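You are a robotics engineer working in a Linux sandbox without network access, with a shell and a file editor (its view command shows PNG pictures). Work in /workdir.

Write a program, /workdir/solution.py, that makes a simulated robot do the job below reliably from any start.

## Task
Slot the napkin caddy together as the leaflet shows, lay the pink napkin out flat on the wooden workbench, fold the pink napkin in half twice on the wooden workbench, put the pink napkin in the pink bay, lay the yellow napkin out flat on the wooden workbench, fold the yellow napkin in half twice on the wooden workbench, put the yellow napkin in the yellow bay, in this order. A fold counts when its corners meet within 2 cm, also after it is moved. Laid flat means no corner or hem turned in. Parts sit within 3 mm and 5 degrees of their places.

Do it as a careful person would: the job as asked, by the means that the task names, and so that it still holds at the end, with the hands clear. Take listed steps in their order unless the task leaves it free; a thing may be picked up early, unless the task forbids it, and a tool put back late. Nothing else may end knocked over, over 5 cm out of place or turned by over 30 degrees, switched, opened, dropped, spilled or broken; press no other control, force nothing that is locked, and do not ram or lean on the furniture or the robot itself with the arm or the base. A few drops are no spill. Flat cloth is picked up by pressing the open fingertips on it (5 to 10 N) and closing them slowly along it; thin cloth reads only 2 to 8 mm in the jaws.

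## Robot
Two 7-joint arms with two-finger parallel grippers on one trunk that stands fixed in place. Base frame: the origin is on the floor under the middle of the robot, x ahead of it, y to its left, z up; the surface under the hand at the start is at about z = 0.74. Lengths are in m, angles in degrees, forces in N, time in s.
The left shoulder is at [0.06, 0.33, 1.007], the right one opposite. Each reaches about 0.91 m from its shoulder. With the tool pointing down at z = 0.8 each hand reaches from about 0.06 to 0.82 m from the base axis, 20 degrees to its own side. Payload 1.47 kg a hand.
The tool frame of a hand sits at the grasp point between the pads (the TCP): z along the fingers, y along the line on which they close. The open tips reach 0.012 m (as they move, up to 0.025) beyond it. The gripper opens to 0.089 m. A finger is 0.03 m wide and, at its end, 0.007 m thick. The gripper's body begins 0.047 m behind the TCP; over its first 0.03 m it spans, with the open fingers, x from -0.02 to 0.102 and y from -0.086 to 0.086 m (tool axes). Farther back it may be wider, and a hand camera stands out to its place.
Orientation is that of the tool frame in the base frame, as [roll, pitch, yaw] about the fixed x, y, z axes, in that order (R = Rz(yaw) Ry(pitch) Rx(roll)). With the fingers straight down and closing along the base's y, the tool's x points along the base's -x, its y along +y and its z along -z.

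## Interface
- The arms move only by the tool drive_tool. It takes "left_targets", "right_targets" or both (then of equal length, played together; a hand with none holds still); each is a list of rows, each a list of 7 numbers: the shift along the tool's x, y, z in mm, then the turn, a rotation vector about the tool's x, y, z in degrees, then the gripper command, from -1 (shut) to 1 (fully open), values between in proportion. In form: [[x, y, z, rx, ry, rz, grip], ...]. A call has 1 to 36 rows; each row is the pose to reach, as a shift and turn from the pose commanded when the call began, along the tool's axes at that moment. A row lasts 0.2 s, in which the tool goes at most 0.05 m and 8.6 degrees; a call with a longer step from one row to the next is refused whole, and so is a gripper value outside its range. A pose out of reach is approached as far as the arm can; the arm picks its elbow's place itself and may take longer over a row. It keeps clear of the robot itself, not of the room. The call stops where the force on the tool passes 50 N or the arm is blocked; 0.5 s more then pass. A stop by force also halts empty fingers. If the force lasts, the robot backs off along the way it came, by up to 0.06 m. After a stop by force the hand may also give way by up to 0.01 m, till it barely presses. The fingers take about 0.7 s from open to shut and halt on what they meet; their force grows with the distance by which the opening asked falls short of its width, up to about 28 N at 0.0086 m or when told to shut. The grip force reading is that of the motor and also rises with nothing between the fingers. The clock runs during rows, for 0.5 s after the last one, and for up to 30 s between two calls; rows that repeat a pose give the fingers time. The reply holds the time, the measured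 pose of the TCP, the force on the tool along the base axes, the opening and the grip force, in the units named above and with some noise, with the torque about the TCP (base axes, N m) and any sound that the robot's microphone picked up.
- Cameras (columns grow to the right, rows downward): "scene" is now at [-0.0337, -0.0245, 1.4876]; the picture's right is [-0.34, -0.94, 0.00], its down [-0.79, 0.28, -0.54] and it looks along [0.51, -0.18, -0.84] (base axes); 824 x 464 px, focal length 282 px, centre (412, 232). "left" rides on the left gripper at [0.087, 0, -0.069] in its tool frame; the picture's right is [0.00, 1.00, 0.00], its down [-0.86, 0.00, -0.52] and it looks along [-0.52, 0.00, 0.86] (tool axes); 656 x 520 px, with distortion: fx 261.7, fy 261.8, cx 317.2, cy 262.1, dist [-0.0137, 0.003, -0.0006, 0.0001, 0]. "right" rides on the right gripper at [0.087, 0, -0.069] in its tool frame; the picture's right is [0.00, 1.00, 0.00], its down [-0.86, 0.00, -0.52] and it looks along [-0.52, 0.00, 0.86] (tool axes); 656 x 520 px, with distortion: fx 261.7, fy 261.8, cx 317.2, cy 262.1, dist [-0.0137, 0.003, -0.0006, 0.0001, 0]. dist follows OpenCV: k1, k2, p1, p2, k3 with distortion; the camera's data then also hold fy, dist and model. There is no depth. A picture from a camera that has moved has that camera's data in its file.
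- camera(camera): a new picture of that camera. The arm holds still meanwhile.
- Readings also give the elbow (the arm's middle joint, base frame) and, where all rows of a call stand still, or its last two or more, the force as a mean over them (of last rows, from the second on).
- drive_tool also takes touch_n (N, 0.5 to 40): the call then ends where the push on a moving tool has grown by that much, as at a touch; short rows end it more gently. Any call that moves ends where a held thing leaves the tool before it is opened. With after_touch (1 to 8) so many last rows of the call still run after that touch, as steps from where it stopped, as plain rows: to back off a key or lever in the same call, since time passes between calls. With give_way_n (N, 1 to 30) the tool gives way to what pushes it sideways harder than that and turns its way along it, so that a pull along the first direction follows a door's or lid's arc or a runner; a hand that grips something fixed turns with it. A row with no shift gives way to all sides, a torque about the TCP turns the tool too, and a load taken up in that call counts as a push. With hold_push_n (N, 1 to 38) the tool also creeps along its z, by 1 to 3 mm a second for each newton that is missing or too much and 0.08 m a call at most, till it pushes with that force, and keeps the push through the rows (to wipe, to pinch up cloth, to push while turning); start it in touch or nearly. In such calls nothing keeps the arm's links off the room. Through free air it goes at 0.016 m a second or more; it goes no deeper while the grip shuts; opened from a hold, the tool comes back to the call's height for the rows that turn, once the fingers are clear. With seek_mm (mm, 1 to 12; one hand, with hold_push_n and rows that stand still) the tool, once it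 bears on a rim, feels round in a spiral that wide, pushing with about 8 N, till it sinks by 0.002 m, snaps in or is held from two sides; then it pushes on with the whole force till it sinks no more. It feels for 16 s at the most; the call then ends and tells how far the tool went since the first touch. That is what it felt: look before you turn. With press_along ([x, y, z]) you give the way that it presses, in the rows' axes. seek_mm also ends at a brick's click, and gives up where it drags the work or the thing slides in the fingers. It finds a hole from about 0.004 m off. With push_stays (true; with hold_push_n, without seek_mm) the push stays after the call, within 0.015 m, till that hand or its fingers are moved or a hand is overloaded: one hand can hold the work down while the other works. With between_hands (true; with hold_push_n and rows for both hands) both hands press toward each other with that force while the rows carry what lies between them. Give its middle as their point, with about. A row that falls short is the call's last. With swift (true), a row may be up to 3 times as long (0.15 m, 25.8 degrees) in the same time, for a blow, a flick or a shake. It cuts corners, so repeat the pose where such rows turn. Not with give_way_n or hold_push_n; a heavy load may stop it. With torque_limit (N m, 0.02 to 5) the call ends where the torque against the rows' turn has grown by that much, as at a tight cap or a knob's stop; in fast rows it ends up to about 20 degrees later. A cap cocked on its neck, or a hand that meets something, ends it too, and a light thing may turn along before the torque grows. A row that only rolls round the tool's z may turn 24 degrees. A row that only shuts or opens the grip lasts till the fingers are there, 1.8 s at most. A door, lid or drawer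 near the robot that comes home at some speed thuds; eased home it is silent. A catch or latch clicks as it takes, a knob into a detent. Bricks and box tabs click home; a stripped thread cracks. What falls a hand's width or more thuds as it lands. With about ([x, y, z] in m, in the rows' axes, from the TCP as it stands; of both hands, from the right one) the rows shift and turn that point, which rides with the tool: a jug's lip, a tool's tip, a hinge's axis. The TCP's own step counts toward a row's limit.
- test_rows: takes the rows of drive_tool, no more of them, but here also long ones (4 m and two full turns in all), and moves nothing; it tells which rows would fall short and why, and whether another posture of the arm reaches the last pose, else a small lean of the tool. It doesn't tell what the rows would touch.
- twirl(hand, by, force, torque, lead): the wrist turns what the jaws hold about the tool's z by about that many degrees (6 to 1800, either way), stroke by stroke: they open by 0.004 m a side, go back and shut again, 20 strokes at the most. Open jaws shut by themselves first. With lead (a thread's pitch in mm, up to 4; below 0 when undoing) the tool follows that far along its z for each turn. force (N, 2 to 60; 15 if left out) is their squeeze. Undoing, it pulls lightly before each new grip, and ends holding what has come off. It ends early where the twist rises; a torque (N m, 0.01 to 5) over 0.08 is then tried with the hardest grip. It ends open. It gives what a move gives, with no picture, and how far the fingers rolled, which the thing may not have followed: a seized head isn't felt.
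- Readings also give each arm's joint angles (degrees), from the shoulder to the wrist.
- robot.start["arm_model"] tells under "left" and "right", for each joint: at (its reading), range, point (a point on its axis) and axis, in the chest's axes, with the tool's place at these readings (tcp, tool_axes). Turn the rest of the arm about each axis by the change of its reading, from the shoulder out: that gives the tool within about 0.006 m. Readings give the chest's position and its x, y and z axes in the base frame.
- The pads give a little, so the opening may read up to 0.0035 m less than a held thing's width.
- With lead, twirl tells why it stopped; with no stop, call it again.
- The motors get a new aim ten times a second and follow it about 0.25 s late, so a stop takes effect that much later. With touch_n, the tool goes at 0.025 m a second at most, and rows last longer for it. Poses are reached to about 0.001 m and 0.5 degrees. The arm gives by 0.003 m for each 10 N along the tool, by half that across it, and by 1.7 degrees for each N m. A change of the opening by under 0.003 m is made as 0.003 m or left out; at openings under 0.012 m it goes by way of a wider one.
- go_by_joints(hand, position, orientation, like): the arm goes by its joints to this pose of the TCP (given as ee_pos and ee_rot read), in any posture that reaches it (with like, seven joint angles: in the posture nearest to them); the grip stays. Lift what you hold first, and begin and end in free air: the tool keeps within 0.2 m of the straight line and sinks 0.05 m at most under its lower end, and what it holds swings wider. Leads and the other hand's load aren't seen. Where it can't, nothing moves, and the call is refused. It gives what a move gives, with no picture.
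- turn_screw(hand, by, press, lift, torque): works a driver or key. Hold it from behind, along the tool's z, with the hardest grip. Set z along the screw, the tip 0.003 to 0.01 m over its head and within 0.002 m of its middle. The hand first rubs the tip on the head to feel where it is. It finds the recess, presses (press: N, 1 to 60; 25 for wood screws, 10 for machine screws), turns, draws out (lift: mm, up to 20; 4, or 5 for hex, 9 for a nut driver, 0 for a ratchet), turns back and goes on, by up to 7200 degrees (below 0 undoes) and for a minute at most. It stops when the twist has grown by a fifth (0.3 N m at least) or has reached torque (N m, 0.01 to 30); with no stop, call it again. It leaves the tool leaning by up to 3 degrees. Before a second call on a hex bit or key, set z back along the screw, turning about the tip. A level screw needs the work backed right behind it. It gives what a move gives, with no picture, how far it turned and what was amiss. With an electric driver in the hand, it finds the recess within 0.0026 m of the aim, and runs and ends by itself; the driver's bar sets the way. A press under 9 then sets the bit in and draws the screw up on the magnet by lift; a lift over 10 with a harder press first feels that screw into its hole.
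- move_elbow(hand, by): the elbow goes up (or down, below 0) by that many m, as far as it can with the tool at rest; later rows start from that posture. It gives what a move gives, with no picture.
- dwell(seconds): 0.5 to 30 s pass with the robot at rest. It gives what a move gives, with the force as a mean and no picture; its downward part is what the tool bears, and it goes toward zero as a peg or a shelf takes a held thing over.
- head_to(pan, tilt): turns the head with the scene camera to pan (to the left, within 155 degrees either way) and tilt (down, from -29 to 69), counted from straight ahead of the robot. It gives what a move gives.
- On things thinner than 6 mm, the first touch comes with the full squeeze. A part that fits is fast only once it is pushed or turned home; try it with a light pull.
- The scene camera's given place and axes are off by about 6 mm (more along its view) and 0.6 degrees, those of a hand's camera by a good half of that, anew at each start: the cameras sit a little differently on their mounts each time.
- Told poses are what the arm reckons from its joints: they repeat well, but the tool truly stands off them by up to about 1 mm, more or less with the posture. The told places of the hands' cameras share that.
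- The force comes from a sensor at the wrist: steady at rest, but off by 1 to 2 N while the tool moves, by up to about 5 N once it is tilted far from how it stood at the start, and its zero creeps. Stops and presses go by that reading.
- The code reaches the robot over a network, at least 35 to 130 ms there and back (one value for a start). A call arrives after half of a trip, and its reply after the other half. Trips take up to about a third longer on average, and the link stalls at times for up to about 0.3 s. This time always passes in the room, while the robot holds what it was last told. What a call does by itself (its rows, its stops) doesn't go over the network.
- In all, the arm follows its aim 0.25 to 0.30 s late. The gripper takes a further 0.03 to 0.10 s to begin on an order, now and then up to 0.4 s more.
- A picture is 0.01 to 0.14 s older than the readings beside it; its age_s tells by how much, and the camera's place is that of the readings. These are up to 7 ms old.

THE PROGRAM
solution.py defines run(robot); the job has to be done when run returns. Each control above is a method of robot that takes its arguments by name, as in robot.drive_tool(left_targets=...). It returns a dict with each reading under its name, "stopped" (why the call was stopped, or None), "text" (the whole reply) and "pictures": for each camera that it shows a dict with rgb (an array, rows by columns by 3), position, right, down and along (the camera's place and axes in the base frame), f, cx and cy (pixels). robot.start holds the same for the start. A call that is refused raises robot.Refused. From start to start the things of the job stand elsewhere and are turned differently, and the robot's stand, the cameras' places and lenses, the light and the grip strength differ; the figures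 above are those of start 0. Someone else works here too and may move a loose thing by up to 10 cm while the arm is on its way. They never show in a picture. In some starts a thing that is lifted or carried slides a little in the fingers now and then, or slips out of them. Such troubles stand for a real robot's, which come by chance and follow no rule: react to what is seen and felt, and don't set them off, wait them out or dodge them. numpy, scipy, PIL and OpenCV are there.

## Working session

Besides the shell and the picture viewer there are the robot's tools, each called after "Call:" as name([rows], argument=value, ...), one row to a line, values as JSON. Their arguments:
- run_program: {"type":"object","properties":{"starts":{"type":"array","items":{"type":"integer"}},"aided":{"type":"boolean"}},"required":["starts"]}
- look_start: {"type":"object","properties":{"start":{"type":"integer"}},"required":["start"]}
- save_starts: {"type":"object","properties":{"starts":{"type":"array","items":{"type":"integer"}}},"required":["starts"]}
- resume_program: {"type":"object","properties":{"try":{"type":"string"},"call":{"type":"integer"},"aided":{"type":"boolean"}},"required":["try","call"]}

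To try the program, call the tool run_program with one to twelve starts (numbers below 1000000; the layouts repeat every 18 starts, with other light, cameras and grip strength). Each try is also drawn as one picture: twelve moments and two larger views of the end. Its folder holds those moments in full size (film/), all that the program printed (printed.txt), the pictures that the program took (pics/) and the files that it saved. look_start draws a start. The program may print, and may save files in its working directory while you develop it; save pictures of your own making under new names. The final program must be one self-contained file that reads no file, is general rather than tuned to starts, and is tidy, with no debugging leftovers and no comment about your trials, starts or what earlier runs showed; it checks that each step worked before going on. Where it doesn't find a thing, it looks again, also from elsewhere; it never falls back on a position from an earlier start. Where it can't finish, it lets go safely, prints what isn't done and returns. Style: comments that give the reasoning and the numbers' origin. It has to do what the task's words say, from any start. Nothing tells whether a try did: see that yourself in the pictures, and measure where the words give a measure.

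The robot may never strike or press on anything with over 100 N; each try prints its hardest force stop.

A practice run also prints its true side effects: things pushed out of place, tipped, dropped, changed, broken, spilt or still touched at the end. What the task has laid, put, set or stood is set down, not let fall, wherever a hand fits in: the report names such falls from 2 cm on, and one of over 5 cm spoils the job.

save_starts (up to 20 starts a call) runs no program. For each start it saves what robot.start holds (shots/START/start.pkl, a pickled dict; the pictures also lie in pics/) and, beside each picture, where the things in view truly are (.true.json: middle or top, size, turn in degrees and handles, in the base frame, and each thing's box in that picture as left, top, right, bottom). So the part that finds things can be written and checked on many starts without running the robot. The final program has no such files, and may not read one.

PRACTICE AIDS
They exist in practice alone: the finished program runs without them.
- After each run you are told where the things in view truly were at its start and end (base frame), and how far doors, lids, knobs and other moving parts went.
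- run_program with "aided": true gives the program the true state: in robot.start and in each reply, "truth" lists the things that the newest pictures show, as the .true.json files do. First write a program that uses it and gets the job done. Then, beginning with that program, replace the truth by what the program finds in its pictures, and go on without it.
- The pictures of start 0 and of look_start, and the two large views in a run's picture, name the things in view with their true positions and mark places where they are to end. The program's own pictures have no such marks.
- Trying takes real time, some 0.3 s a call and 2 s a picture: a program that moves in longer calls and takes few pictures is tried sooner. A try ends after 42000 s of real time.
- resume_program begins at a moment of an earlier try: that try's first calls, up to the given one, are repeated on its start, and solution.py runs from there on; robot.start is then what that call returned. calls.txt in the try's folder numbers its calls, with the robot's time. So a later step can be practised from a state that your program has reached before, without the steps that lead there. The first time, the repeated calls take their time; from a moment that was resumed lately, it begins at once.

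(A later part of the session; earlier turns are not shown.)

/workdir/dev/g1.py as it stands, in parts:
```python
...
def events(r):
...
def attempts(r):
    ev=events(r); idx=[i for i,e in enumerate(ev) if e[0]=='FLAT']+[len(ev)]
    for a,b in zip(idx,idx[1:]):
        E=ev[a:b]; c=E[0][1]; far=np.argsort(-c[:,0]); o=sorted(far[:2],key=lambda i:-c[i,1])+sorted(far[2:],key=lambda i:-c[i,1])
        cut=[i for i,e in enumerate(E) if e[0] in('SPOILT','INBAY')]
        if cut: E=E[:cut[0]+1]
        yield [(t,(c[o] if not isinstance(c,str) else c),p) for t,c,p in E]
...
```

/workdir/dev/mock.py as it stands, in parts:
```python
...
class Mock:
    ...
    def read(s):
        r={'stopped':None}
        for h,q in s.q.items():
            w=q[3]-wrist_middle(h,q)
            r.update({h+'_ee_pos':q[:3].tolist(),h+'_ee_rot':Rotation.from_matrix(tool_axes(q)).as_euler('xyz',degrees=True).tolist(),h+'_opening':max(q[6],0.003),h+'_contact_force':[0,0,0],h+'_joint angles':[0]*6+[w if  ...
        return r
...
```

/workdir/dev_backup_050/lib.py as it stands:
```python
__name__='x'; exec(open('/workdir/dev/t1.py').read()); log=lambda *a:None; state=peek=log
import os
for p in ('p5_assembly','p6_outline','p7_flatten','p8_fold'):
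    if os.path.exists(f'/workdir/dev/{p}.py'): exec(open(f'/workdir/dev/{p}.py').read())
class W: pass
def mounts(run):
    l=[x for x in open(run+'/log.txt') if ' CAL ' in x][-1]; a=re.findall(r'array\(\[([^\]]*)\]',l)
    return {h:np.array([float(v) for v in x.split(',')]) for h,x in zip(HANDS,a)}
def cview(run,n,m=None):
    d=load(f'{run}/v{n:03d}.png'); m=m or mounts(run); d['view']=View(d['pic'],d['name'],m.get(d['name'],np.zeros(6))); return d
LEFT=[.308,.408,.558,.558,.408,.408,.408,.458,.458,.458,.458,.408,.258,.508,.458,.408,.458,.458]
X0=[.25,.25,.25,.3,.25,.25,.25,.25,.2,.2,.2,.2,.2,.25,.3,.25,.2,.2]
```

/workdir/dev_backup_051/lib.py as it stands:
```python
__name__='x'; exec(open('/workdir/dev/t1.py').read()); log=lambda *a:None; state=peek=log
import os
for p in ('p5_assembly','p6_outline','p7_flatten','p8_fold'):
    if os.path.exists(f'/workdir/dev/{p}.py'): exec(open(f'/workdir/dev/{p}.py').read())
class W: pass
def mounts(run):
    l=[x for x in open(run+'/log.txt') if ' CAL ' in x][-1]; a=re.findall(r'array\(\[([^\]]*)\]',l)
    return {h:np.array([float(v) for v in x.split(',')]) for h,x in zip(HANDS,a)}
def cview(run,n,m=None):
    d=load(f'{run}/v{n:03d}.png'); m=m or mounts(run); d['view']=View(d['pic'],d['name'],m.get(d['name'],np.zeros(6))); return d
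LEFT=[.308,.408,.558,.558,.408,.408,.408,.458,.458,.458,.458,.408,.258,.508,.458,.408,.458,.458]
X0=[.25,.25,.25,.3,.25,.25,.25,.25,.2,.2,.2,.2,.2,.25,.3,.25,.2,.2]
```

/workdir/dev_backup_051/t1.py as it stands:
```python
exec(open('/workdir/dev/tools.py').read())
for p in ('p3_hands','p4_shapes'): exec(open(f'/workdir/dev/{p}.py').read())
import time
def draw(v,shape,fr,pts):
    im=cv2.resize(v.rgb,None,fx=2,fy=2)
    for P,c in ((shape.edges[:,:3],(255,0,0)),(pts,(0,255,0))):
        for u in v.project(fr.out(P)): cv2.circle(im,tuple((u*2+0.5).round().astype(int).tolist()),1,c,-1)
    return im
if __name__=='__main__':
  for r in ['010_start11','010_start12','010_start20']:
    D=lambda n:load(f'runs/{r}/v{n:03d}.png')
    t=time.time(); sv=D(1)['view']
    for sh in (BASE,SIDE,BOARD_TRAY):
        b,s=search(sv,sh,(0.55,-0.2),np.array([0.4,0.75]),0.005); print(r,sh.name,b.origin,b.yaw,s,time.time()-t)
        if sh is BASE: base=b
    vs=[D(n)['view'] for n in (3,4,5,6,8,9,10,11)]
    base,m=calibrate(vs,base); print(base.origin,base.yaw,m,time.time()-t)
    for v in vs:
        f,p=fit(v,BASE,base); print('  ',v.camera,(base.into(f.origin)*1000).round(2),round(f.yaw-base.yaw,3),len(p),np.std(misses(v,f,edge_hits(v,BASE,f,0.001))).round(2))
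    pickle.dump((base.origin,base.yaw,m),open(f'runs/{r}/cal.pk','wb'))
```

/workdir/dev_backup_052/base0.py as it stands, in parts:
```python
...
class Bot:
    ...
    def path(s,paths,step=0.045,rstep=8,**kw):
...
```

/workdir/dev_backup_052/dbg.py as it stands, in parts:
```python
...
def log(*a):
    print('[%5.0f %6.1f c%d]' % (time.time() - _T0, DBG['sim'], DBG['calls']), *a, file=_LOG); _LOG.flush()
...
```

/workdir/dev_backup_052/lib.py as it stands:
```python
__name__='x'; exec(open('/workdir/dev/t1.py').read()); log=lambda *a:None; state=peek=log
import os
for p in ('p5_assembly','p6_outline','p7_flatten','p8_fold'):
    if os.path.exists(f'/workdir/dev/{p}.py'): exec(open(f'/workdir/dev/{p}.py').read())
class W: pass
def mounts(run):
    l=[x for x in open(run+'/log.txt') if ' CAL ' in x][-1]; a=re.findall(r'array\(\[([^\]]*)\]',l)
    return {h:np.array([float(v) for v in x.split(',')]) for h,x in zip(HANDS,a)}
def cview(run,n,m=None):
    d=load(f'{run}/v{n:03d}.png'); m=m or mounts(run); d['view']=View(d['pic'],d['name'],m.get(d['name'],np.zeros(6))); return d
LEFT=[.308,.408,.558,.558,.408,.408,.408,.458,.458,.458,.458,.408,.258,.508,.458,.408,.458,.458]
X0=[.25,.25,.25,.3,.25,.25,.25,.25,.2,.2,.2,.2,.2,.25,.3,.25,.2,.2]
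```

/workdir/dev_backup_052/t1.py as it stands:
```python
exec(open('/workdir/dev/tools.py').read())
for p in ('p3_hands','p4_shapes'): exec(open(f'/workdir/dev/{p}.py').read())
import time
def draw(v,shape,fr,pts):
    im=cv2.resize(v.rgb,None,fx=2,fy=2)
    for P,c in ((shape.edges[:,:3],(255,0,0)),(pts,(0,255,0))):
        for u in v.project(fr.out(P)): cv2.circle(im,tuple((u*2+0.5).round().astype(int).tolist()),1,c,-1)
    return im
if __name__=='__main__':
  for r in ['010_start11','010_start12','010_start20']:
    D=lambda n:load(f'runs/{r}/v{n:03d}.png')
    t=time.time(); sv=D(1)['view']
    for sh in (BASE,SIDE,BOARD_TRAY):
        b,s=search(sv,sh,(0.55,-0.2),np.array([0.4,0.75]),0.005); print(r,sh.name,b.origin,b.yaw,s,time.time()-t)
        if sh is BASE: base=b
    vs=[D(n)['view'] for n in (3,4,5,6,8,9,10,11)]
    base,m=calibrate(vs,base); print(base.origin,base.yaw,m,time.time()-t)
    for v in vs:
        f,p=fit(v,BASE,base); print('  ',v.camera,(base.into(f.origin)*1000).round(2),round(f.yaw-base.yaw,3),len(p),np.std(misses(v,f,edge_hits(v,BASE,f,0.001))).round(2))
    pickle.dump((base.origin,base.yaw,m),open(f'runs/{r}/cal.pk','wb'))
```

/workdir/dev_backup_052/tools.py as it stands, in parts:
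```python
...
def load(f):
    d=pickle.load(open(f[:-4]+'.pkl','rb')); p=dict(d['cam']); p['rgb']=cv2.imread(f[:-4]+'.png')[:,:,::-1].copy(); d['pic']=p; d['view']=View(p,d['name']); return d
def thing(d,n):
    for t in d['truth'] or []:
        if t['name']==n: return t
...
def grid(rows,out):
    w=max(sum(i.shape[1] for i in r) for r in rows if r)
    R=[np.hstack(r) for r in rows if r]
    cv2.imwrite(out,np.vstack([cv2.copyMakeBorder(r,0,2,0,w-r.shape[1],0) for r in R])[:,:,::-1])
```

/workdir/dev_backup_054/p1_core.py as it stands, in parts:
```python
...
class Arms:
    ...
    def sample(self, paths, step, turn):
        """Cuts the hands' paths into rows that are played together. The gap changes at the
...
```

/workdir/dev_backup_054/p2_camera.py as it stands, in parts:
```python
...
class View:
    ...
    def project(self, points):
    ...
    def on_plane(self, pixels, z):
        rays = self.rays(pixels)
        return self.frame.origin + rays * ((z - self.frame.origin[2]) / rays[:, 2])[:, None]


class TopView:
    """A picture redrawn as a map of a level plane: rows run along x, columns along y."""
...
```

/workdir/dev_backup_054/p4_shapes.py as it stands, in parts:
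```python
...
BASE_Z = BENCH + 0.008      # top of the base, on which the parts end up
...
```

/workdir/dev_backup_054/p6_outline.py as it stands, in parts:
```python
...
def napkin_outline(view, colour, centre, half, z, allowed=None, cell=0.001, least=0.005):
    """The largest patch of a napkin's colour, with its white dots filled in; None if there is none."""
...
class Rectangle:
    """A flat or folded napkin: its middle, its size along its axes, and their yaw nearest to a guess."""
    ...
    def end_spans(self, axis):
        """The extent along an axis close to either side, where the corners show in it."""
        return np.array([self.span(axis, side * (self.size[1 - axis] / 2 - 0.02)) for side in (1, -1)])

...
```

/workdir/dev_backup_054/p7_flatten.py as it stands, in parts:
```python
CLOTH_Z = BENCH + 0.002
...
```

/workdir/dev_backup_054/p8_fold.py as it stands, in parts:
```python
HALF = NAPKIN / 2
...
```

```bash
cd /workdir; nproc; free -g | head -2; cat dev/g1.py; python3 dev/g1.py runs/054_start1* 2>&1 | head -70
```

```text
2
               total        used        free      shared  buff/cache   available
Mem:               3           0           3           0           0           3
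import sys,re,ast,numpy as np
# g1.py runs: every attempt: fold 1 (A-C, B-D as ahead,left,up) at release / ironed / overhang; fold 2 (B,A,C - D as u,v,w) at release / ironed
f=lambda v:','.join('%d'%round(x) for x in v)
def sp(c): return max(np.linalg.norm(a-b) for a in c for b in c)
def events(r):
    ev=[]; pic=0
    for l in open(r+'/log.txt'):
        if ' pic v' in l: pic=int(l.split('pic v')[1][:3])
        m=re.search(r'STATE (\w+).* d \[[^\]]*\] (\[\[.*\]\])',l)
        if m: ev.append((m.group(1),np.array(ast.literal_eval(m.group(2)))*1000,pic))
        for k in ('LIP','FACE','SPOILT','RECT','BAY','OVER'):
            if '] '+k+' ' in l: ev.append((k,l.split('] '+k+' ')[1].strip(),pic))
    return ev
def attempts(r):
    ev=events(r); idx=[i for i,e in enumerate(ev) if e[0]=='FLAT']+[len(ev)]
    for a,b in zip(idx,idx[1:]):
        E=ev[a:b]; c=E[0][1]; far=np.argsort(-c[:,0]); o=sorted(far[:2],key=lambda i:-c[i,1])+sorted(far[2:],key=lambda i:-c[i,1])
        cut=[i for i,e in enumerate(E) if e[0] in('SPOILT','INBAY')]
        if cut: E=E[:cut[0]+1]
        yield [(t,(c[o] if not isinstance(c,str) else c),p) for t,c,p in E]
if __name__=='__main__':
  for r in sys.argv[1:]:
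    for E in attempts(r):
        out=[r[-3:],'v%d'%E[0][2]]; stage=1
        for t,c,p in E[1:]:
            if t=='LIP': out.append('as%.0f'%(1000*float(c.split()[-1]))+('' if min(map(float,re.findall(r'\d\.\d+',c)[:2]))>0.0007 else ' LIPLESS'))
            elif t=='FACE': stage+=1; out.append('f%.1f'%(float(c)*1000))
            elif t=='FOLD2': stage=3
            elif t=='SPOILT': out.append('SPOILT '+c[4:16])
            elif t in('peek','seen') and stage==1: out.append('[%s %s]'%(f(c[0]-c[2]),f(c[1]-c[3])))
            elif t in('peek','seen') and stage==2: out.append('v%d<%s =%d>'%(p,' '.join(f(x) for x in (c[[1,0,2]]-c[3])*[-1,-1,1]),sp(c)))
            elif t=='INBAY': out.append('BAY %d'%sp(c))
        print(' '.join(out))
120 v44 as-1 [-3,-3,1 -2,-5,0] [-2,-2,2 -2,-4,1] [-2,3,9 -2,-5,0] f1.9 v48<2,5,0 -9,13,0 -11,13,9 =19> v49<2,5,1 -9,14,1 -9,12,7 =16> SPOILT second fold 
120 v54 as-0 [-2,-2,-1 0,-3,1] [-2,-3,0 0,-3,2] [-2,-3,1 0,-2,2] f1.9 v58<0,2,1 -11,12,1 -12,13,1 =17> v59<0,3,2 -12,13,1 -11,12,2 =17> SPOILT second fold 
120 v70 as1 [2,1,5 -5,-1,5] [2,0,5 -4,-2,5] [2,4,11 -4,-2,4] f2.3 v74<5,2,1 -8,11,0 -6,8,9 =15> v75<5,2,0 -4,17,0 -7,21,7 =23> f3.0 BAY 32
120 v90 as-6 [-7,-4,0 1,0,0] [-8,-3,0 3,-1,0] [-9,-1,5 3,0,0] f1.9 v94<-3,0,-1 -15,13,3 -26,12,8 =29> v95<-3,0,0 -14,13,4 -25,11,9 =28> SPOILT second fold 
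121 v48 as-4 [-2,-4,5 3,0,8] [-1,-4,5 3,-1,8] [-1,4,10 2,-1,7] f2.3 v52<-3,1,4 -9,5,4 -8,4,12 =14> v53<-3,0,4 -9,5,3 -8,4,12 =14> f3.1 BAY 17
121 v68 as-6 [-15,-5,0 2,-3,4] [-17,-5,0 2,-2,4] [-18,7,11 1,-3,4] f2.3 v72<-3,2,3 -12,7,11 -27,1,15 =30> v73<-3,3,2 -13,7,10 -29,1,16 =33> f3.1 BAY 213
122 v54 as3 LIPLESS [12,-9,18 14,-5,16] [8,10,13 -16,6,16] SPOILT first fold o
122 v60 as-6 LIPLESS [-11,-3,-2 0,10,2] [-15,-9,-4 -2,4,1] [-17,-7,-2 -2,4,1] [-17,-6,-1 -1,5,1] f1.9 v65<1,-5,1 -1,6,7 -14,7,3 =19> v66<3,-6,0 1,6,8 14,-7,6 =18> f3.3 BAY 26
122 v78 as3 LIPLESS [-1,-1,0 -12,4,7] [0,0,1 -14,4,2] [1,-1,1 -14,4,2] [1,0,1 -14,5,2] [1,0,1 -14,5,2] [1,0,0 -13,5,3] [1,0,0 -14,4,3] SPOILT folded yello
122 v90 as-1 LIPLESS [-2,-1,1 -3,1,15] [-2,-1,1 -7,2,7] [-2,0,1 -6,3,7] [-2,0,1 -6,2,7] [-2,0,1 -6,2,7] [-2,0,1 -6,2,7] [-2,0,1 -6,2,7] SPOILT folded yello
123 v44 as-1 [-1,-2,0 1,-2,1] [-1,-1,0 1,-3,1] [-2,-1,3 1,-2,1] f1.9 v48<-1,2,1 -12,15,-2 -12,16,-1 =20> v49<-2,3,1 -13,16,-2 -13,16,-1 =20> SPOILT second fold 
123 v58 as3 [-2,-3,1 -1,-5,2] [-2,-2,1 -1,-4,2] [-2,-3,1 -1,-4,2] f1.9 v62<1,4,1 -11,10,2 -13,12,2 =17> v63<1,4,0 -10,11,0 -10,12,1 =15> SPOILT second fold 
123 v80 as-10 [-2,-1,1 -1,2,1] [-1,-1,0 3,-1,0] [-1,1,2 3,-1,-1] f2.4 v84<-2,1,-1 -7,6,-3 -10,4,6 =12> v85<-2,2,0 -6,5,-1 -8,3,7 =11> f3.1 BAY 4
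124 v74 as-3 LIPLESS [12,-5,15 13,6,1] [0,-4,13 8,0,7] [-1,0,22 7,0,7] f2.4 v78<-7,0,8 -16,7,-2 -21,3,20 =29> v79<-3,2,6 -12,8,1 -18,5,16 =24> f3.6 BAY 9
125 v43 as2 [0,2,1 -3,-2,1] [0,1,1 -2,-1,1] [2,3,1 -3,-1,1] f2.4 v47<3,1,1 -13,10,0 -11,7,1 =18> v48<3,1,2 -11,10,1 -9,7,2 =16> SPOILT second fold 
125 v57 as2 [-2,-3,1 -5,2,3] [-1,-1,1 -5,2,3] [0,-2,0 -4,2,3] f2.4 v61<4,-2,1 -6,1,1 -7,1,2 =11> v62<5,-2,1 -6,1,2 -4,-1,1 =11> SPOILT second fold 
125 v69 as6 [2,2,0 -7,2,3] [3,1,0 -7,2,1] [2,1,-1 -7,2,1] f2.4 v73<4,0,3 -11,10,2 -8,8,2 =18> v74<4,-1,2 -10,9,2 -6,6,2 =17> SPOILT second fold 
126 v63 as3 [1,-1,1 -8,4,5] [2,1,1 -9,4,4] [2,6,11 -10,4,4] f2.5 v67<9,-3,4 -4,12,2 -2,8,9 =19> v68<9,-2,4 -5,12,3 -3,9,9 =19> SPOILT second fold 
127 v53 as-0 [2,0,1 1,-4,1] [2,-1,1 2,-4,0] [2,2,3 2,-4,0] f2.1 v57<-2,4,1 -19,19,-4 -16,18,3 =27> v58<-1,4,1 -18,18,-4 -16,17,1 =25> SPOILT second fold 
127 v72 as-2 [-3,-4,0 1,0,1] [-3,-2,0 2,0,0] [-2,-3,1 2,-1,1] f2.3 v76<-2,0,1 -11,3,2 -13,4,2 =13> v77<-3,0,0 -11,4,1 -10,4,2 =11> SPOILT second fold 
128 v43 as-4 [-3,-1,0 0,-4,1] [-3,-1,0 0,-3,2] [-3,1,3 0,-4,1] f2.4 v47<-1,3,2 -9,6,2 -8,2,3 =11> v48<-1,3,2 -8,5,2 -11,2,3 =11> SPOILT second fold 
128 v69 as-3 LIPLESS [10,2,15 8,0,13] [-6,0,14 -6,-1,9] [-5,4,24 -6,-1,9] f2.0 v73<4,0,10 -19,-1,2 -10,-3,16 =24> v74<5,3,7 -16,-10,3 -1,-13,17 =25> f3.3 BAY 22
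128 v94 as4 LIPLESS
129 v50 as-7 [0,-1,0 4,-3,4] [-1,-2,0 6,-3,4] [-1,1,2 6,-2,4] f1.9 v54<-6,5,2 -11,9,1 -15,6,10 =19> v55<-6,5,2 -10,8,1 -13,6,11 =18> SPOILT second fold 
129 v63 as-2 [0,0,1 0,-2,13] [0,0,1 0,2,11] [0,0,1 0,2,12] f2.4 v67<0,0,8 -12,8,7 -11,8,8 =16> v68<-1,0,6 -12,8,5 -10,8,6 =15> f3.1 BAY 17
129 v95 as5 [-1,2,2 -23,7,8]
130 v45 as-5 [-2,15,0 -35,19,0] [-1,14,0 -33,17,0] SPOILT first fold o
130 v71 as2 [0,-1,1 -2,-3,0] [0,0,1 -1,-3,0] [1,2,4 -1,-2,0] f2.3 v75<1,2,0 -9,6,4 -9,4,12 =15> v76<1,2,0 -9,6,5 -8,4,12 =15> f3.3 BAY 20
131 v55 as-3 [-2,-1,4 0,0,1] [-2,-2,2 0,1,1] [-2,3,10 -1,1,0] f2.4 v59<1,-1,1 -8,7,0 -10,3,7 =13> v60<1,-2,1 -8,6,0 -10,5,4 =13> SPOILT second fold 
131 v75 as-1 [-3,-1,6 1,-2,1] [-3,0,6 1,-1,1] [-2,2,6 1,0,1] f2.4 v79<0,0,1 -2,6,1 -6,2,11 =12> v80<-1,1,1 -2,6,1 -4,3,12 =13> f3.1 BAY 12
131 v92 as-5 [-8,2,0 13,10,13] [-8,2,0 5,0,12] [-8,7,3 4,-1,12] f2.0 v96<-4,-1,10 -14,10,4 -22,4,7 =23> v97<-4,0,10 -13,11,4 -19,5,7 =20> f3.1 BAY 18
```

```bash
cd /workdir; cat dev/zoomc.py; python3 dev/zoomc.py 400 0.045 054_121:y:73 054_120:y:95 054_127:p:58 054_123:p:85 054_121:p:53 054_128:p:74 2>&1 | tail -3
```

```text
exec(open('/workdir/dev/lib.py').read())
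# zoomc.py px half run:colour:n,... : raw-picture zoom round the true corners (mean), labelled
px=int(sys.argv[1]); half=float(sys.argv[2]); ims=[]
for a in sys.argv[3:]:
    r,col,ns=a.split(':'); r='/workdir/runs/'+r.replace('_','_start'); m=mounts(r) if ' CAL ' in open(r+'/log.txt').read() else {'x':0}
    for n in ns.split(','):
        d=cview(r,int(n),m); T=thing(d,{'p':'pink','y':'yellow'}[col]+' napkin'); v=d['view']
        if T is None: ims.append(cv2.resize(v.rgb[20:480,88:548],(px,px))); continue
        c=np.array(T['own_corners']); mid=np.median(c,0); u=v.project(mid); h=half*262/np.linalg.norm(mid-v.frame.origin); k=px/2/h
        im=cv2.warpAffine(v.rgb,np.array([[k,0,px/2-k*u[0]],[0,k,px/2-k*u[1]]]),(px,px),flags=cv2.INTER_CUBIC)
        for i,p in enumerate(c):
            q=tuple(int(x) for x in (v.project(p)-u)*k+px/2); cv2.circle(im,q,2,(0,0,255),-1); cv2.putText(im,'%d:%d'%(i,round((p[2]-c[:,2].min())*1000)),(q[0]+3,q[1]-3),0,0.4,(0,0,255),1)
        cv2.putText(im,'%s v%s'%(a.split(':')[0][-3:],n),(2,px-4),0,0.45,(0,255,0),1); ims.append(im)
n=1800//px; grid([ims[i:i+n] for i in range(0,len(ims),n)],'/workdir/dev/v.png')
```

View /workdir/dev/v.png

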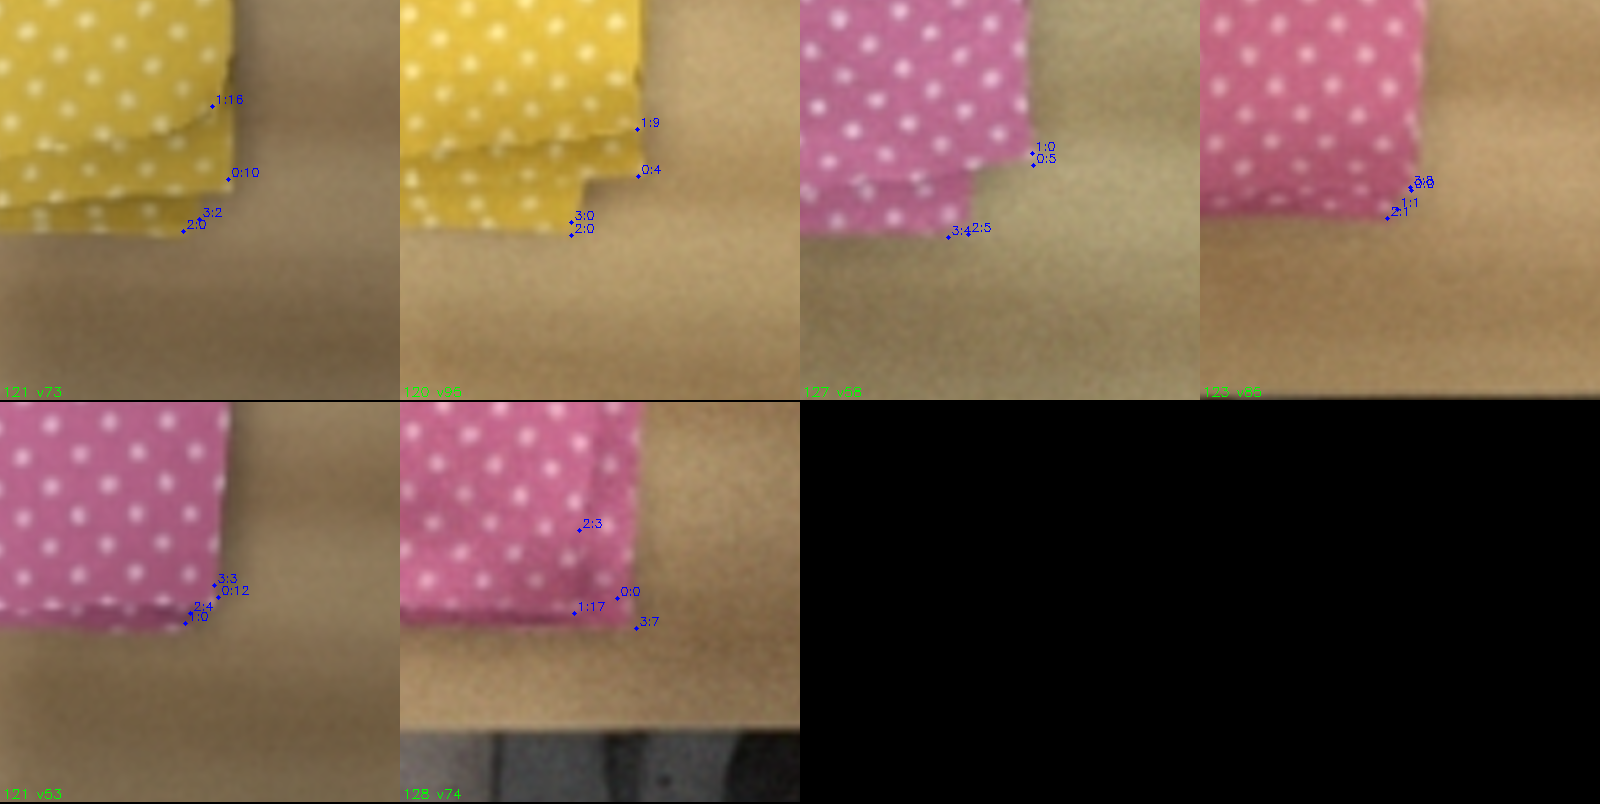

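```bash
cd /workdir; cat dev/lib.py; ls runs | tr '\n' ' ' | tail -c 1500
```

```text
__name__='x'; exec(open('/workdir/dev/t1.py').read()); log=lambda *a:None; state=peek=log
import os
for p in ('p5_assembly','p6_outline','p7_flatten','p8_fold'):
    if os.path.exists(f'/workdir/dev/{p}.py'): exec(open(f'/workdir/dev/{p}.py').read())
class W: pass
def mounts(run):
    l=[x for x in open(run+'/log.txt') if ' CAL ' in x][-1]; a=re.findall(r'array\(\[([^\]]*)\]',l)
    return {h:np.array([float(v) for v in x.split(',')]) for h,x in zip(HANDS,a)}
def cview(run,n,m=None):
    d=load(f'{run}/v{n:03d}.png'); m=m or mounts(run); d['view']=View(d['pic'],d['name'],m.get(d['name'],np.zeros(6))); return d
LEFT=[.308,.408,.558,.558,.408,.408,.408,.458,.458,.458,.458,.408,.258,.508,.458,.408,.458,.458]
X0=[.25,.25,.25,.3,.25,.25,.25,.25,.2,.2,.2,.2,.2,.25,.3,.25,.2,.2]
002_start1 003_start9 004_start9 005_start9 006_start1 006_start10 006_start17 006_start5 007_start1 007_start10 007_start14 007_start19 007_start28 007_start4 007_start6 007_start8 008_start8 009_start11 009_start12 009_start20 009_start24 010_start11 010_start12 010_start20 011_start21 011_start32 012_start21 013_start21 013_start29 013_start32 014_start32 015_start36 015_start38 015_start39 015_start41 015_start43 015_start47 015_start49 015_start51 016_start47 017_start54 017_start55 017_start56 017_start59 017_start62 017_start65 017_start66 017_start68 018_start68 019_start68 020_start68 021_start68 022_start68 023_start68 024_start68 025_start68 026_start68 027_start68 028_start68 029_start68 030_start68 031_start68 032_start68 033_start68 034_start68 035_start68 036_start68 037_start68 038_start68 039_start68 040_start68 041_start68 042_start68 043_start68 044_start62 045_start68 046_start66 047_start66 048_start73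 048_start74 048_start75 048_start77 048_start80 048_start83 048_start84 048_start86 049_start86 050_start86 051_start101 051_start102 051_start104 051_start106 051_start90 051_start91 051_start93 051_start95 051_start98 051_start99 052_start108 052_start109 052_start110 052_start111 052_start112 052_start113 052_start114 052_start115 052_start116 052_start117 052_start118 052_start119 053_start8 054_start120 054_start121 054_start122 054_start123 054_start124 054_start125 054_start126 054_start127 054_start128 054_start129 054_start130 054_start131 
```

```bash
cd /workdir; cat > dev/h1.py <<'EOF'
exec(open('/workdir/dev/lib.py').read())
import sys; sys.path.insert(0,'/workdir/dev'); import g1
# collects rectified crops of the open corner after fold 2 (napkin axes), with true corners
out=[]
for r in sorted(glob.glob('/workdir/runs/05[124]_start*')):
    m=mounts(r)
    for E in g1.attempts(r):
        stage=1
        for t,c,p in E[1:]:
            if t=='FACE': stage+=1
            elif t=='FOLD2': stage=3
            elif t=='seen' and stage==2:
                d=cview(r,p,m); v=d['view']; mid=c.mean(0)[:2]/1000+[0.06,0.06]
                col=min(('pink','yellow'),key=lambda k:np.linalg.norm(np.mean((thing(d,k+' napkin') or {'own_corners':[[9,9,9]]})['own_corners'],0)-c.mean(0)/1000))
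                o=napkin_outline(v,col,mid,0.14,CLOTH_Z)
                if o is None: continue
                sq=Rectangle(o,0)
                if np.abs(sq.size-HALF).max()>0.02: continue
                ax=np.column_stack([-sq.ahead,-sq.left]); corner=sq.middle+ax@sq.size/2
                g=corner+(np.mgrid[-70:15,-70:15].transpose(1,2,0)/1000)@ax.T
                crop=np.dstack([o.top.sample(o.top.rgb[...,k],g) for k in range(3)]); mask=o.top.sample(o.mask,g)>0.5
                app=np.array([v.on_plane(v.project(x/1000),CLOTH_Z)[0][:2] for x in c])
                out.append(dict(run=r[-12:].replace('_start','_').split('/')[-1],pic=p,col=col,crop=crop,mask=mask,uv=(app-corner)@ax*1000,c=c,sp=g1.sp(c),size=sq.size,gaps=sq.gaps,bulge=sq.bulge,dent=sq.dent,spans=[sq.end_spans(0),sq.end_spans(1)],tips=sq.tips))
pickle.dump(out,open('/workdir/dev/f2.pkl','wb')); print(len(out))
EOF
python3 dev/h1.py; cat > dev/h2.py <<'EOF'
import pickle,cv2,numpy as np
from scipy import ndimage
D=sorted(pickle.load(open('/workdir/dev/f2.pkl','rb')),key=lambda d:d['sp']); ims=[]
for d in D:
    L=np.log(d['crop'].sum(2)); L=ndimage.grey_opening(ndimage.gaussian_filter(L,0.5),footprint=cv2.getStructuringElement(cv2.MORPH_ELLIPSE,(7,7)))
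    L=np.where(d['mask'],L-np.median(L[:25,:25]),-1)
    im=cv2.resize(np.clip(170+500*L,0,255).astype(np.uint8)[15:,15:],None,fx=2.8,fy=2.8,interpolation=cv2.INTER_LINEAR); im=cv2.cvtColor(im,cv2.COLOR_GRAY2BGR)
    for k,p in enumerate(d['uv']): cv2.circle(im,(int((p[1]+55)*2.8),int((p[0]+55)*2.8)),2,[(0,200,0),(255,0,0),(0,0,255),(255,255,0)][k],-1)
    cv2.putText(im,'%s v%d %d'%(d['run'][-3:],d['pic'],d['sp']),(2,190),0,0.45,(0,255,255),1); ims.append(im)
n=9
while len(ims)%n: ims.append(ims[0]*0)
cv2.imwrite('/workdir/dev/v.png',np.vstack([np.hstack(ims[i:i+n]) for i in range(0,len(ims),n)]))
EOF
python3 dev/h2.py
```

```text
59
```

View /workdir/dev/v.png

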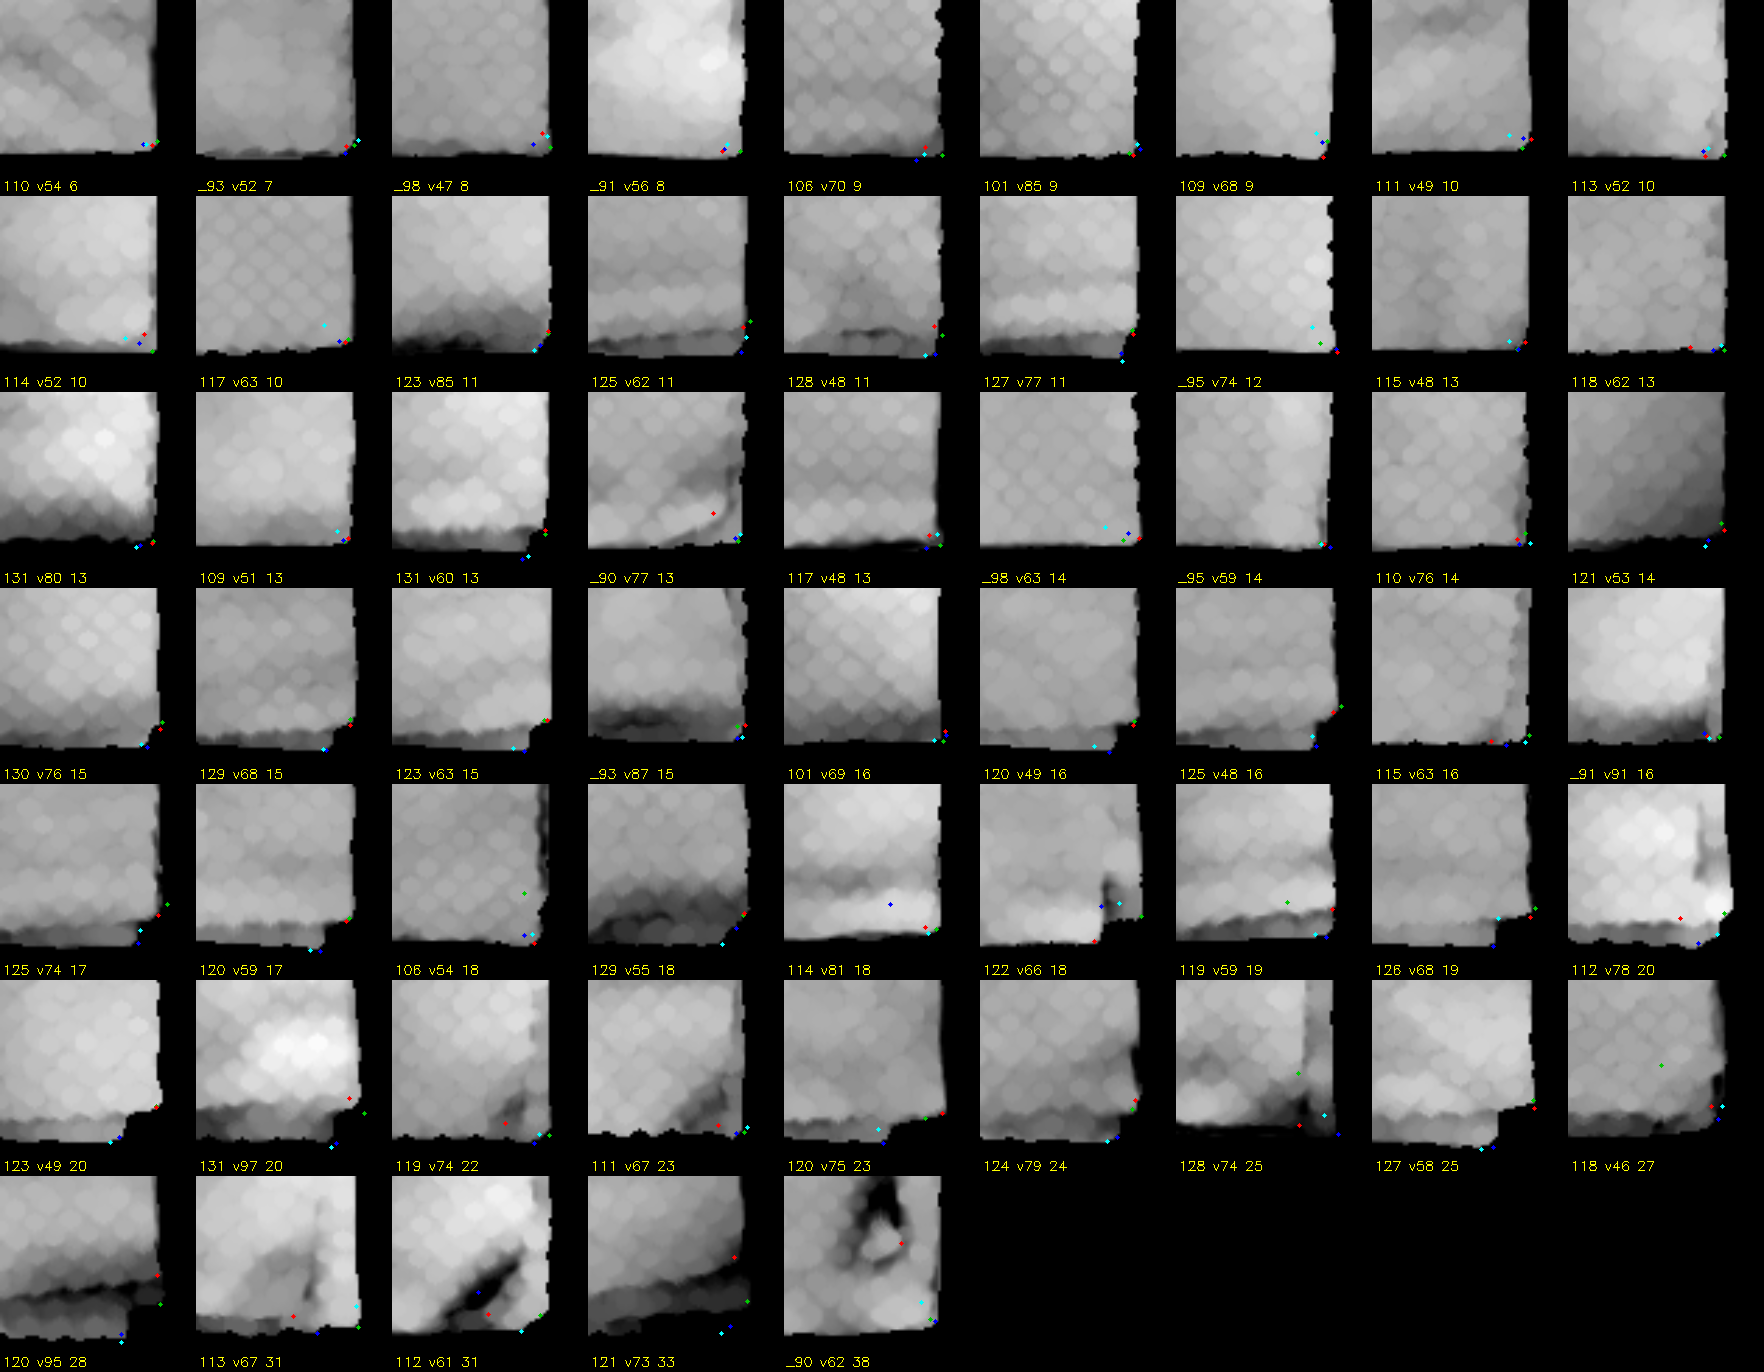

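```bash
cd /workdir; cat > dev/h3.py <<'EOF'
import pickle,cv2,numpy as np
from scipy import ndimage
D=sorted(pickle.load(open('/workdir/dev/f2.pkl','rb')),key=lambda d:d['sp'])
u,v=np.mgrid[-70:15,-70:15]
for d in D:
    L=np.log(d['crop'].sum(2)); L=ndimage.grey_opening(ndimage.gaussian_filter(L,0.5),footprint=cv2.getStructuringElement(cv2.MORPH_ELLIPSE,(7,7)))
    G=ndimage.gaussian_gradient_magnitude(L,1.2)
    inside=ndimage.distance_transform_edt(d['mask'])>5
    f=[]
    for dep in (12,15,18):
        reg=inside&(u>-45)&(v>-45)&(u<-dep)&(v<-dep+6)
        f.append(np.sort(G[reg])[-25])
    print(d['run'][-3:],d['pic'],'%d'%d['sp'],d['col'][0],(np.array(f)*1000).round(),'size',(d['size']*1000).round(),'gap %.0f b%.0f d%.0f'%(d['gaps'].max()*1000,d['bulge']*1000,d['dent']*1000),(np.array(d['spans'])*1000).round().ravel())
EOF
python3 dev/h3.py
```

```text
110 54 6 p [14. 14. 14.] size [130. 130.] gap 4 b3 d3 [133. 127. 130. 130.]
_93 52 7 p [8. 6. 6.] size [129. 128.] gap 4 b1 d2 [131. 129. 128. 127.]
_98 47 8 p [6. 6. 6.] size [130. 129.] gap 3 b2 d3 [131. 128. 131. 128.]
_91 56 8 p [11.  9.  8.] size [129. 131.] gap 2 b1 d2 [130. 129. 131. 131.]
106 70 9 y [11. 11. 11.] size [128. 129.] gap 2 b3 d2 [132. 127. 129. 127.]
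101 85 9 y [14. 14. 14.] size [128. 127.] gap 3 b2 d2 [130. 128. 128. 126.]
109 68 9 y [7. 7. 7.] size [131. 131.] gap 3 b2 d2 [130. 131. 131. 131.]
111 49 10 p [13. 13. 13.] size [132. 126.] gap 5 b3 d5 [135. 129. 123. 129.]
113 52 10 p [10.  9.  8.] size [129. 130.] gap 2 b2 d2 [133. 129. 129. 130.]
114 52 10 p [10.  9.  9.] size [129. 131.] gap 4 b2 d3 [131. 129. 129. 131.]
117 63 10 y [7. 6. 6.] size [129. 129.] gap 4 b1 d3 [130. 128. 129. 130.]
123 85 11 p [20. 19. 16.] size [133. 129.] gap 4 b1 d3 [133. 133. 129. 130.]
125 62 11 p [13. 11. 11.] size [134. 129.] gap 4 b2 d3 [132. 137. 129. 129.]
128 48 11 p [13. 12. 12.] size [134. 129.] gap 3 b2 d3 [132. 137. 129. 129.]
127 77 11 p [13. 13. 13.] size [134. 130.] gap 6 b2 d4 [132. 136. 130. 130.]
_95 74 12 y [10.  9.  9.] size [129. 126.] gap 3 b3 d2 [133. 128. 129. 124.]
115 48 13 p [9. 9. 9.] size [131. 130.] gap 3 b3 d3 [133. 128. 131. 129.]
118 62 13 y [10.  8.  7.] size [128. 128.] gap 2 b2 d2 [129. 126. 128. 129.]
131 80 13 p [29. 27. 18.] size [131. 130.] gap 3 b2 d3 [134. 129. 130. 129.]
109 51 13 p [15. 10.  6.] size [130. 130.] gap 2 b2 d2 [131. 129. 130. 130.]
131 60 13 p [13. 13. 13.] size [135. 128.] gap 8 b2 d5 [135. 136. 128. 124.]
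_90 77 13 y [22. 19. 15.] size [128. 128.] gap 3 b2 d2 [130. 127. 128. 128.]
117 48 13 p [14. 14. 10.] size [130. 128.] gap 2 b2 d1 [132. 129. 129. 128.]
_98 63 14 y [8. 7. 6.] size [129. 128.] gap 3 b3 d2 [132. 127. 129. 127.]
_95 59 14 p [11. 11. 10.] size [130. 129.] gap 4 b3 d2 [132. 129. 129. 128.]
110 76 14 y [11.  9.  8.] size [128. 127.] gap 2 b2 d2 [130. 128. 128. 128.]
121 53 14 p [12. 11. 10.] size [133. 129.] gap 6 b1 d3 [133. 135. 128. 129.]
130 76 15 p [17. 17. 11.] size [133. 129.] gap 5 b3 d3 [133. 136. 129. 129.]
129 68 15 p [12. 11. 10.] size [134. 129.] gap 10 b2 d5 [133. 136. 128. 130.]
123 63 15 p [11. 11. 10.] size [134. 130.] gap 9 b2 d5 [132. 137. 130. 131.]
_93 87 15 y [33. 19. 12.] size [129. 125.] gap 5 b3 d5 [134. 127. 122. 126.]
101 69 16 p [20. 16. 12.] size [129. 129.] gap 3 b2 d2 [132. 128. 130. 128.]
120 49 16 p [7. 6. 6.] size [134. 130.] gap 8 b2 d5 [132. 136. 131. 129.]
125 48 16 p [12. 10.  9.] size [134. 130.] gap 10 b2 d5 [133. 136. 128. 132.]
115 63 16 y [15.  7.  6.] size [127. 129.] gap 3 b2 d3 [130. 126. 127. 129.]
_91 91 16 y [26. 11.  7.] size [129. 131.] gap 5 b2 d3 [131. 128. 132. 131.]
125 74 17 p [11.  8.  8.] size [133. 130.] gap 10 b3 d5 [132. 136. 129. 132.]
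120 59 17 p [11. 11. 11.] size [134. 131.] gap 9 b3 d6 [133. 137. 131. 130.]
106 54 18 p [9. 8. 7.] size [129. 132.] gap 4 b2 d3 [132. 130. 132. 132.]
129 55 18 p [23. 23. 20.] size [136. 130.] gap 9 b2 d4 [133. 139. 128. 130.]
114 81 18 y [26. 25. 20.] size [128. 129.] gap 3 b3 d3 [130. 127. 130. 128.]
122 66 18 p [42. 32.  7.] size [134. 134.] gap 12 b3 d7 [130. 135. 133. 135.]
119 59 19 p [15. 14. 12.] size [129. 129.] gap 4 b3 d3 [131. 127. 131. 130.]
126 68 19 p [9. 9. 9.] size [135. 130.] gap 13 b2 d8 [133. 137. 131. 131.]
112 78 20 y [40. 32. 10.] size [128. 128.] gap 7 b3 d4 [129. 127. 126. 131.]
123 49 20 p [8. 7. 7.] size [135. 131.] gap 13 b2 d8 [133. 137. 131. 130.]
131 97 20 y [25. 17. 17.] size [131. 129.] gap 12 b3 d6 [130. 132. 127. 132.]
119 74 22 y [23. 12. 11.] size [127. 129.] gap 5 b2 d4 [128. 127. 129. 129.]
111 67 23 y [23. 20.  9.] size [127. 127.] gap 3 b2 d2 [131. 125. 127. 126.]
120 75 23 p [9. 9. 8.] size [133. 134.] gap 10 b2 d6 [134. 135. 132. 135.]
124 79 24 p [15. 14. 13.] size [133. 130.] gap 9 b2 d5 [134. 135. 129. 130.]
128 74 25 p [37. 33. 19.] size [130. 129.] gap 5 b3 d4 [132. 129. 131. 129.]
127 58 25 p [12. 12. 12.] size [135. 131.] gap 15 b4 d9 [132. 140. 130. 131.]
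118 46 27 p [12. 10.  8.] size [129. 129.] gap 6 b2 d5 [131. 127. 130. 129.]
120 95 28 y [41. 39. 20.] size [132. 131.] gap 14 b2 d8 [130. 135. 130. 131.]
113 67 31 y [34. 29. 22.] size [128. 130.] gap 3 b3 d3 [130. 125. 128. 132.]
112 61 31 p [59. 56. 49.] size [129. 132.] gap 5 b2 d4 [133. 127. 129. 131.]
121 73 33 y [43. 40. 34.] size [128. 131.] gap 8 b3 d4 [130. 126. 130. 130.]
_90 62 38 p [62. 62. 62.] size [136. 130.] gap 5 b3 d4 [132. 137. 130. 131.]
```

```bash
cd /workdir; cat > dev/h4.py <<'EOF'
exec(open('/workdir/dev/lib.py').read())
import sys; sys.path.insert(0,'/workdir/dev'); import g1
ims=[]
for r in sorted(glob.glob('/workdir/runs/05[24]_start*')):
    m=mounts(r)
    for t,c,p in g1.events(r):
        if t!='INBAY': continue
        d=cview(r,p,m); v=d['view']; mid=np.median(c,0)[:2]/1000
        top=TopView(v,mid,0.04,BASE_Z+0.008,0.0004); im=np.ascontiguousarray(top.rgb[::-1,::-1])
        for x in c:
            q=(v.on_plane(v.project(x/1000),BASE_Z+0.008)[0][:2]-top.corner)/0.0004; q=(int(199-q[1]),int(199-q[0])); cv2.circle(im,q,2,(0,0,255),-1); cv2.putText(im,'%d'%(x[2]-748),(q[0]+3,q[1]-3),0,0.35,(0,0,255),1)
        cv2.putText(im,'%s v%d %d'%(r[-3:],p,g1.sp(c)),(2,195),0,0.45,(0,255,0),1); ims.append((g1.sp(c),len(ims),im))
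ims=[i[2] for i in sorted(ims)]; grid([ims[i:i+9] for i in range(0,len(ims),9)],'/workdir/dev/v.png')
EOF
python3 dev/h4.py
```

```text
(no output)
```

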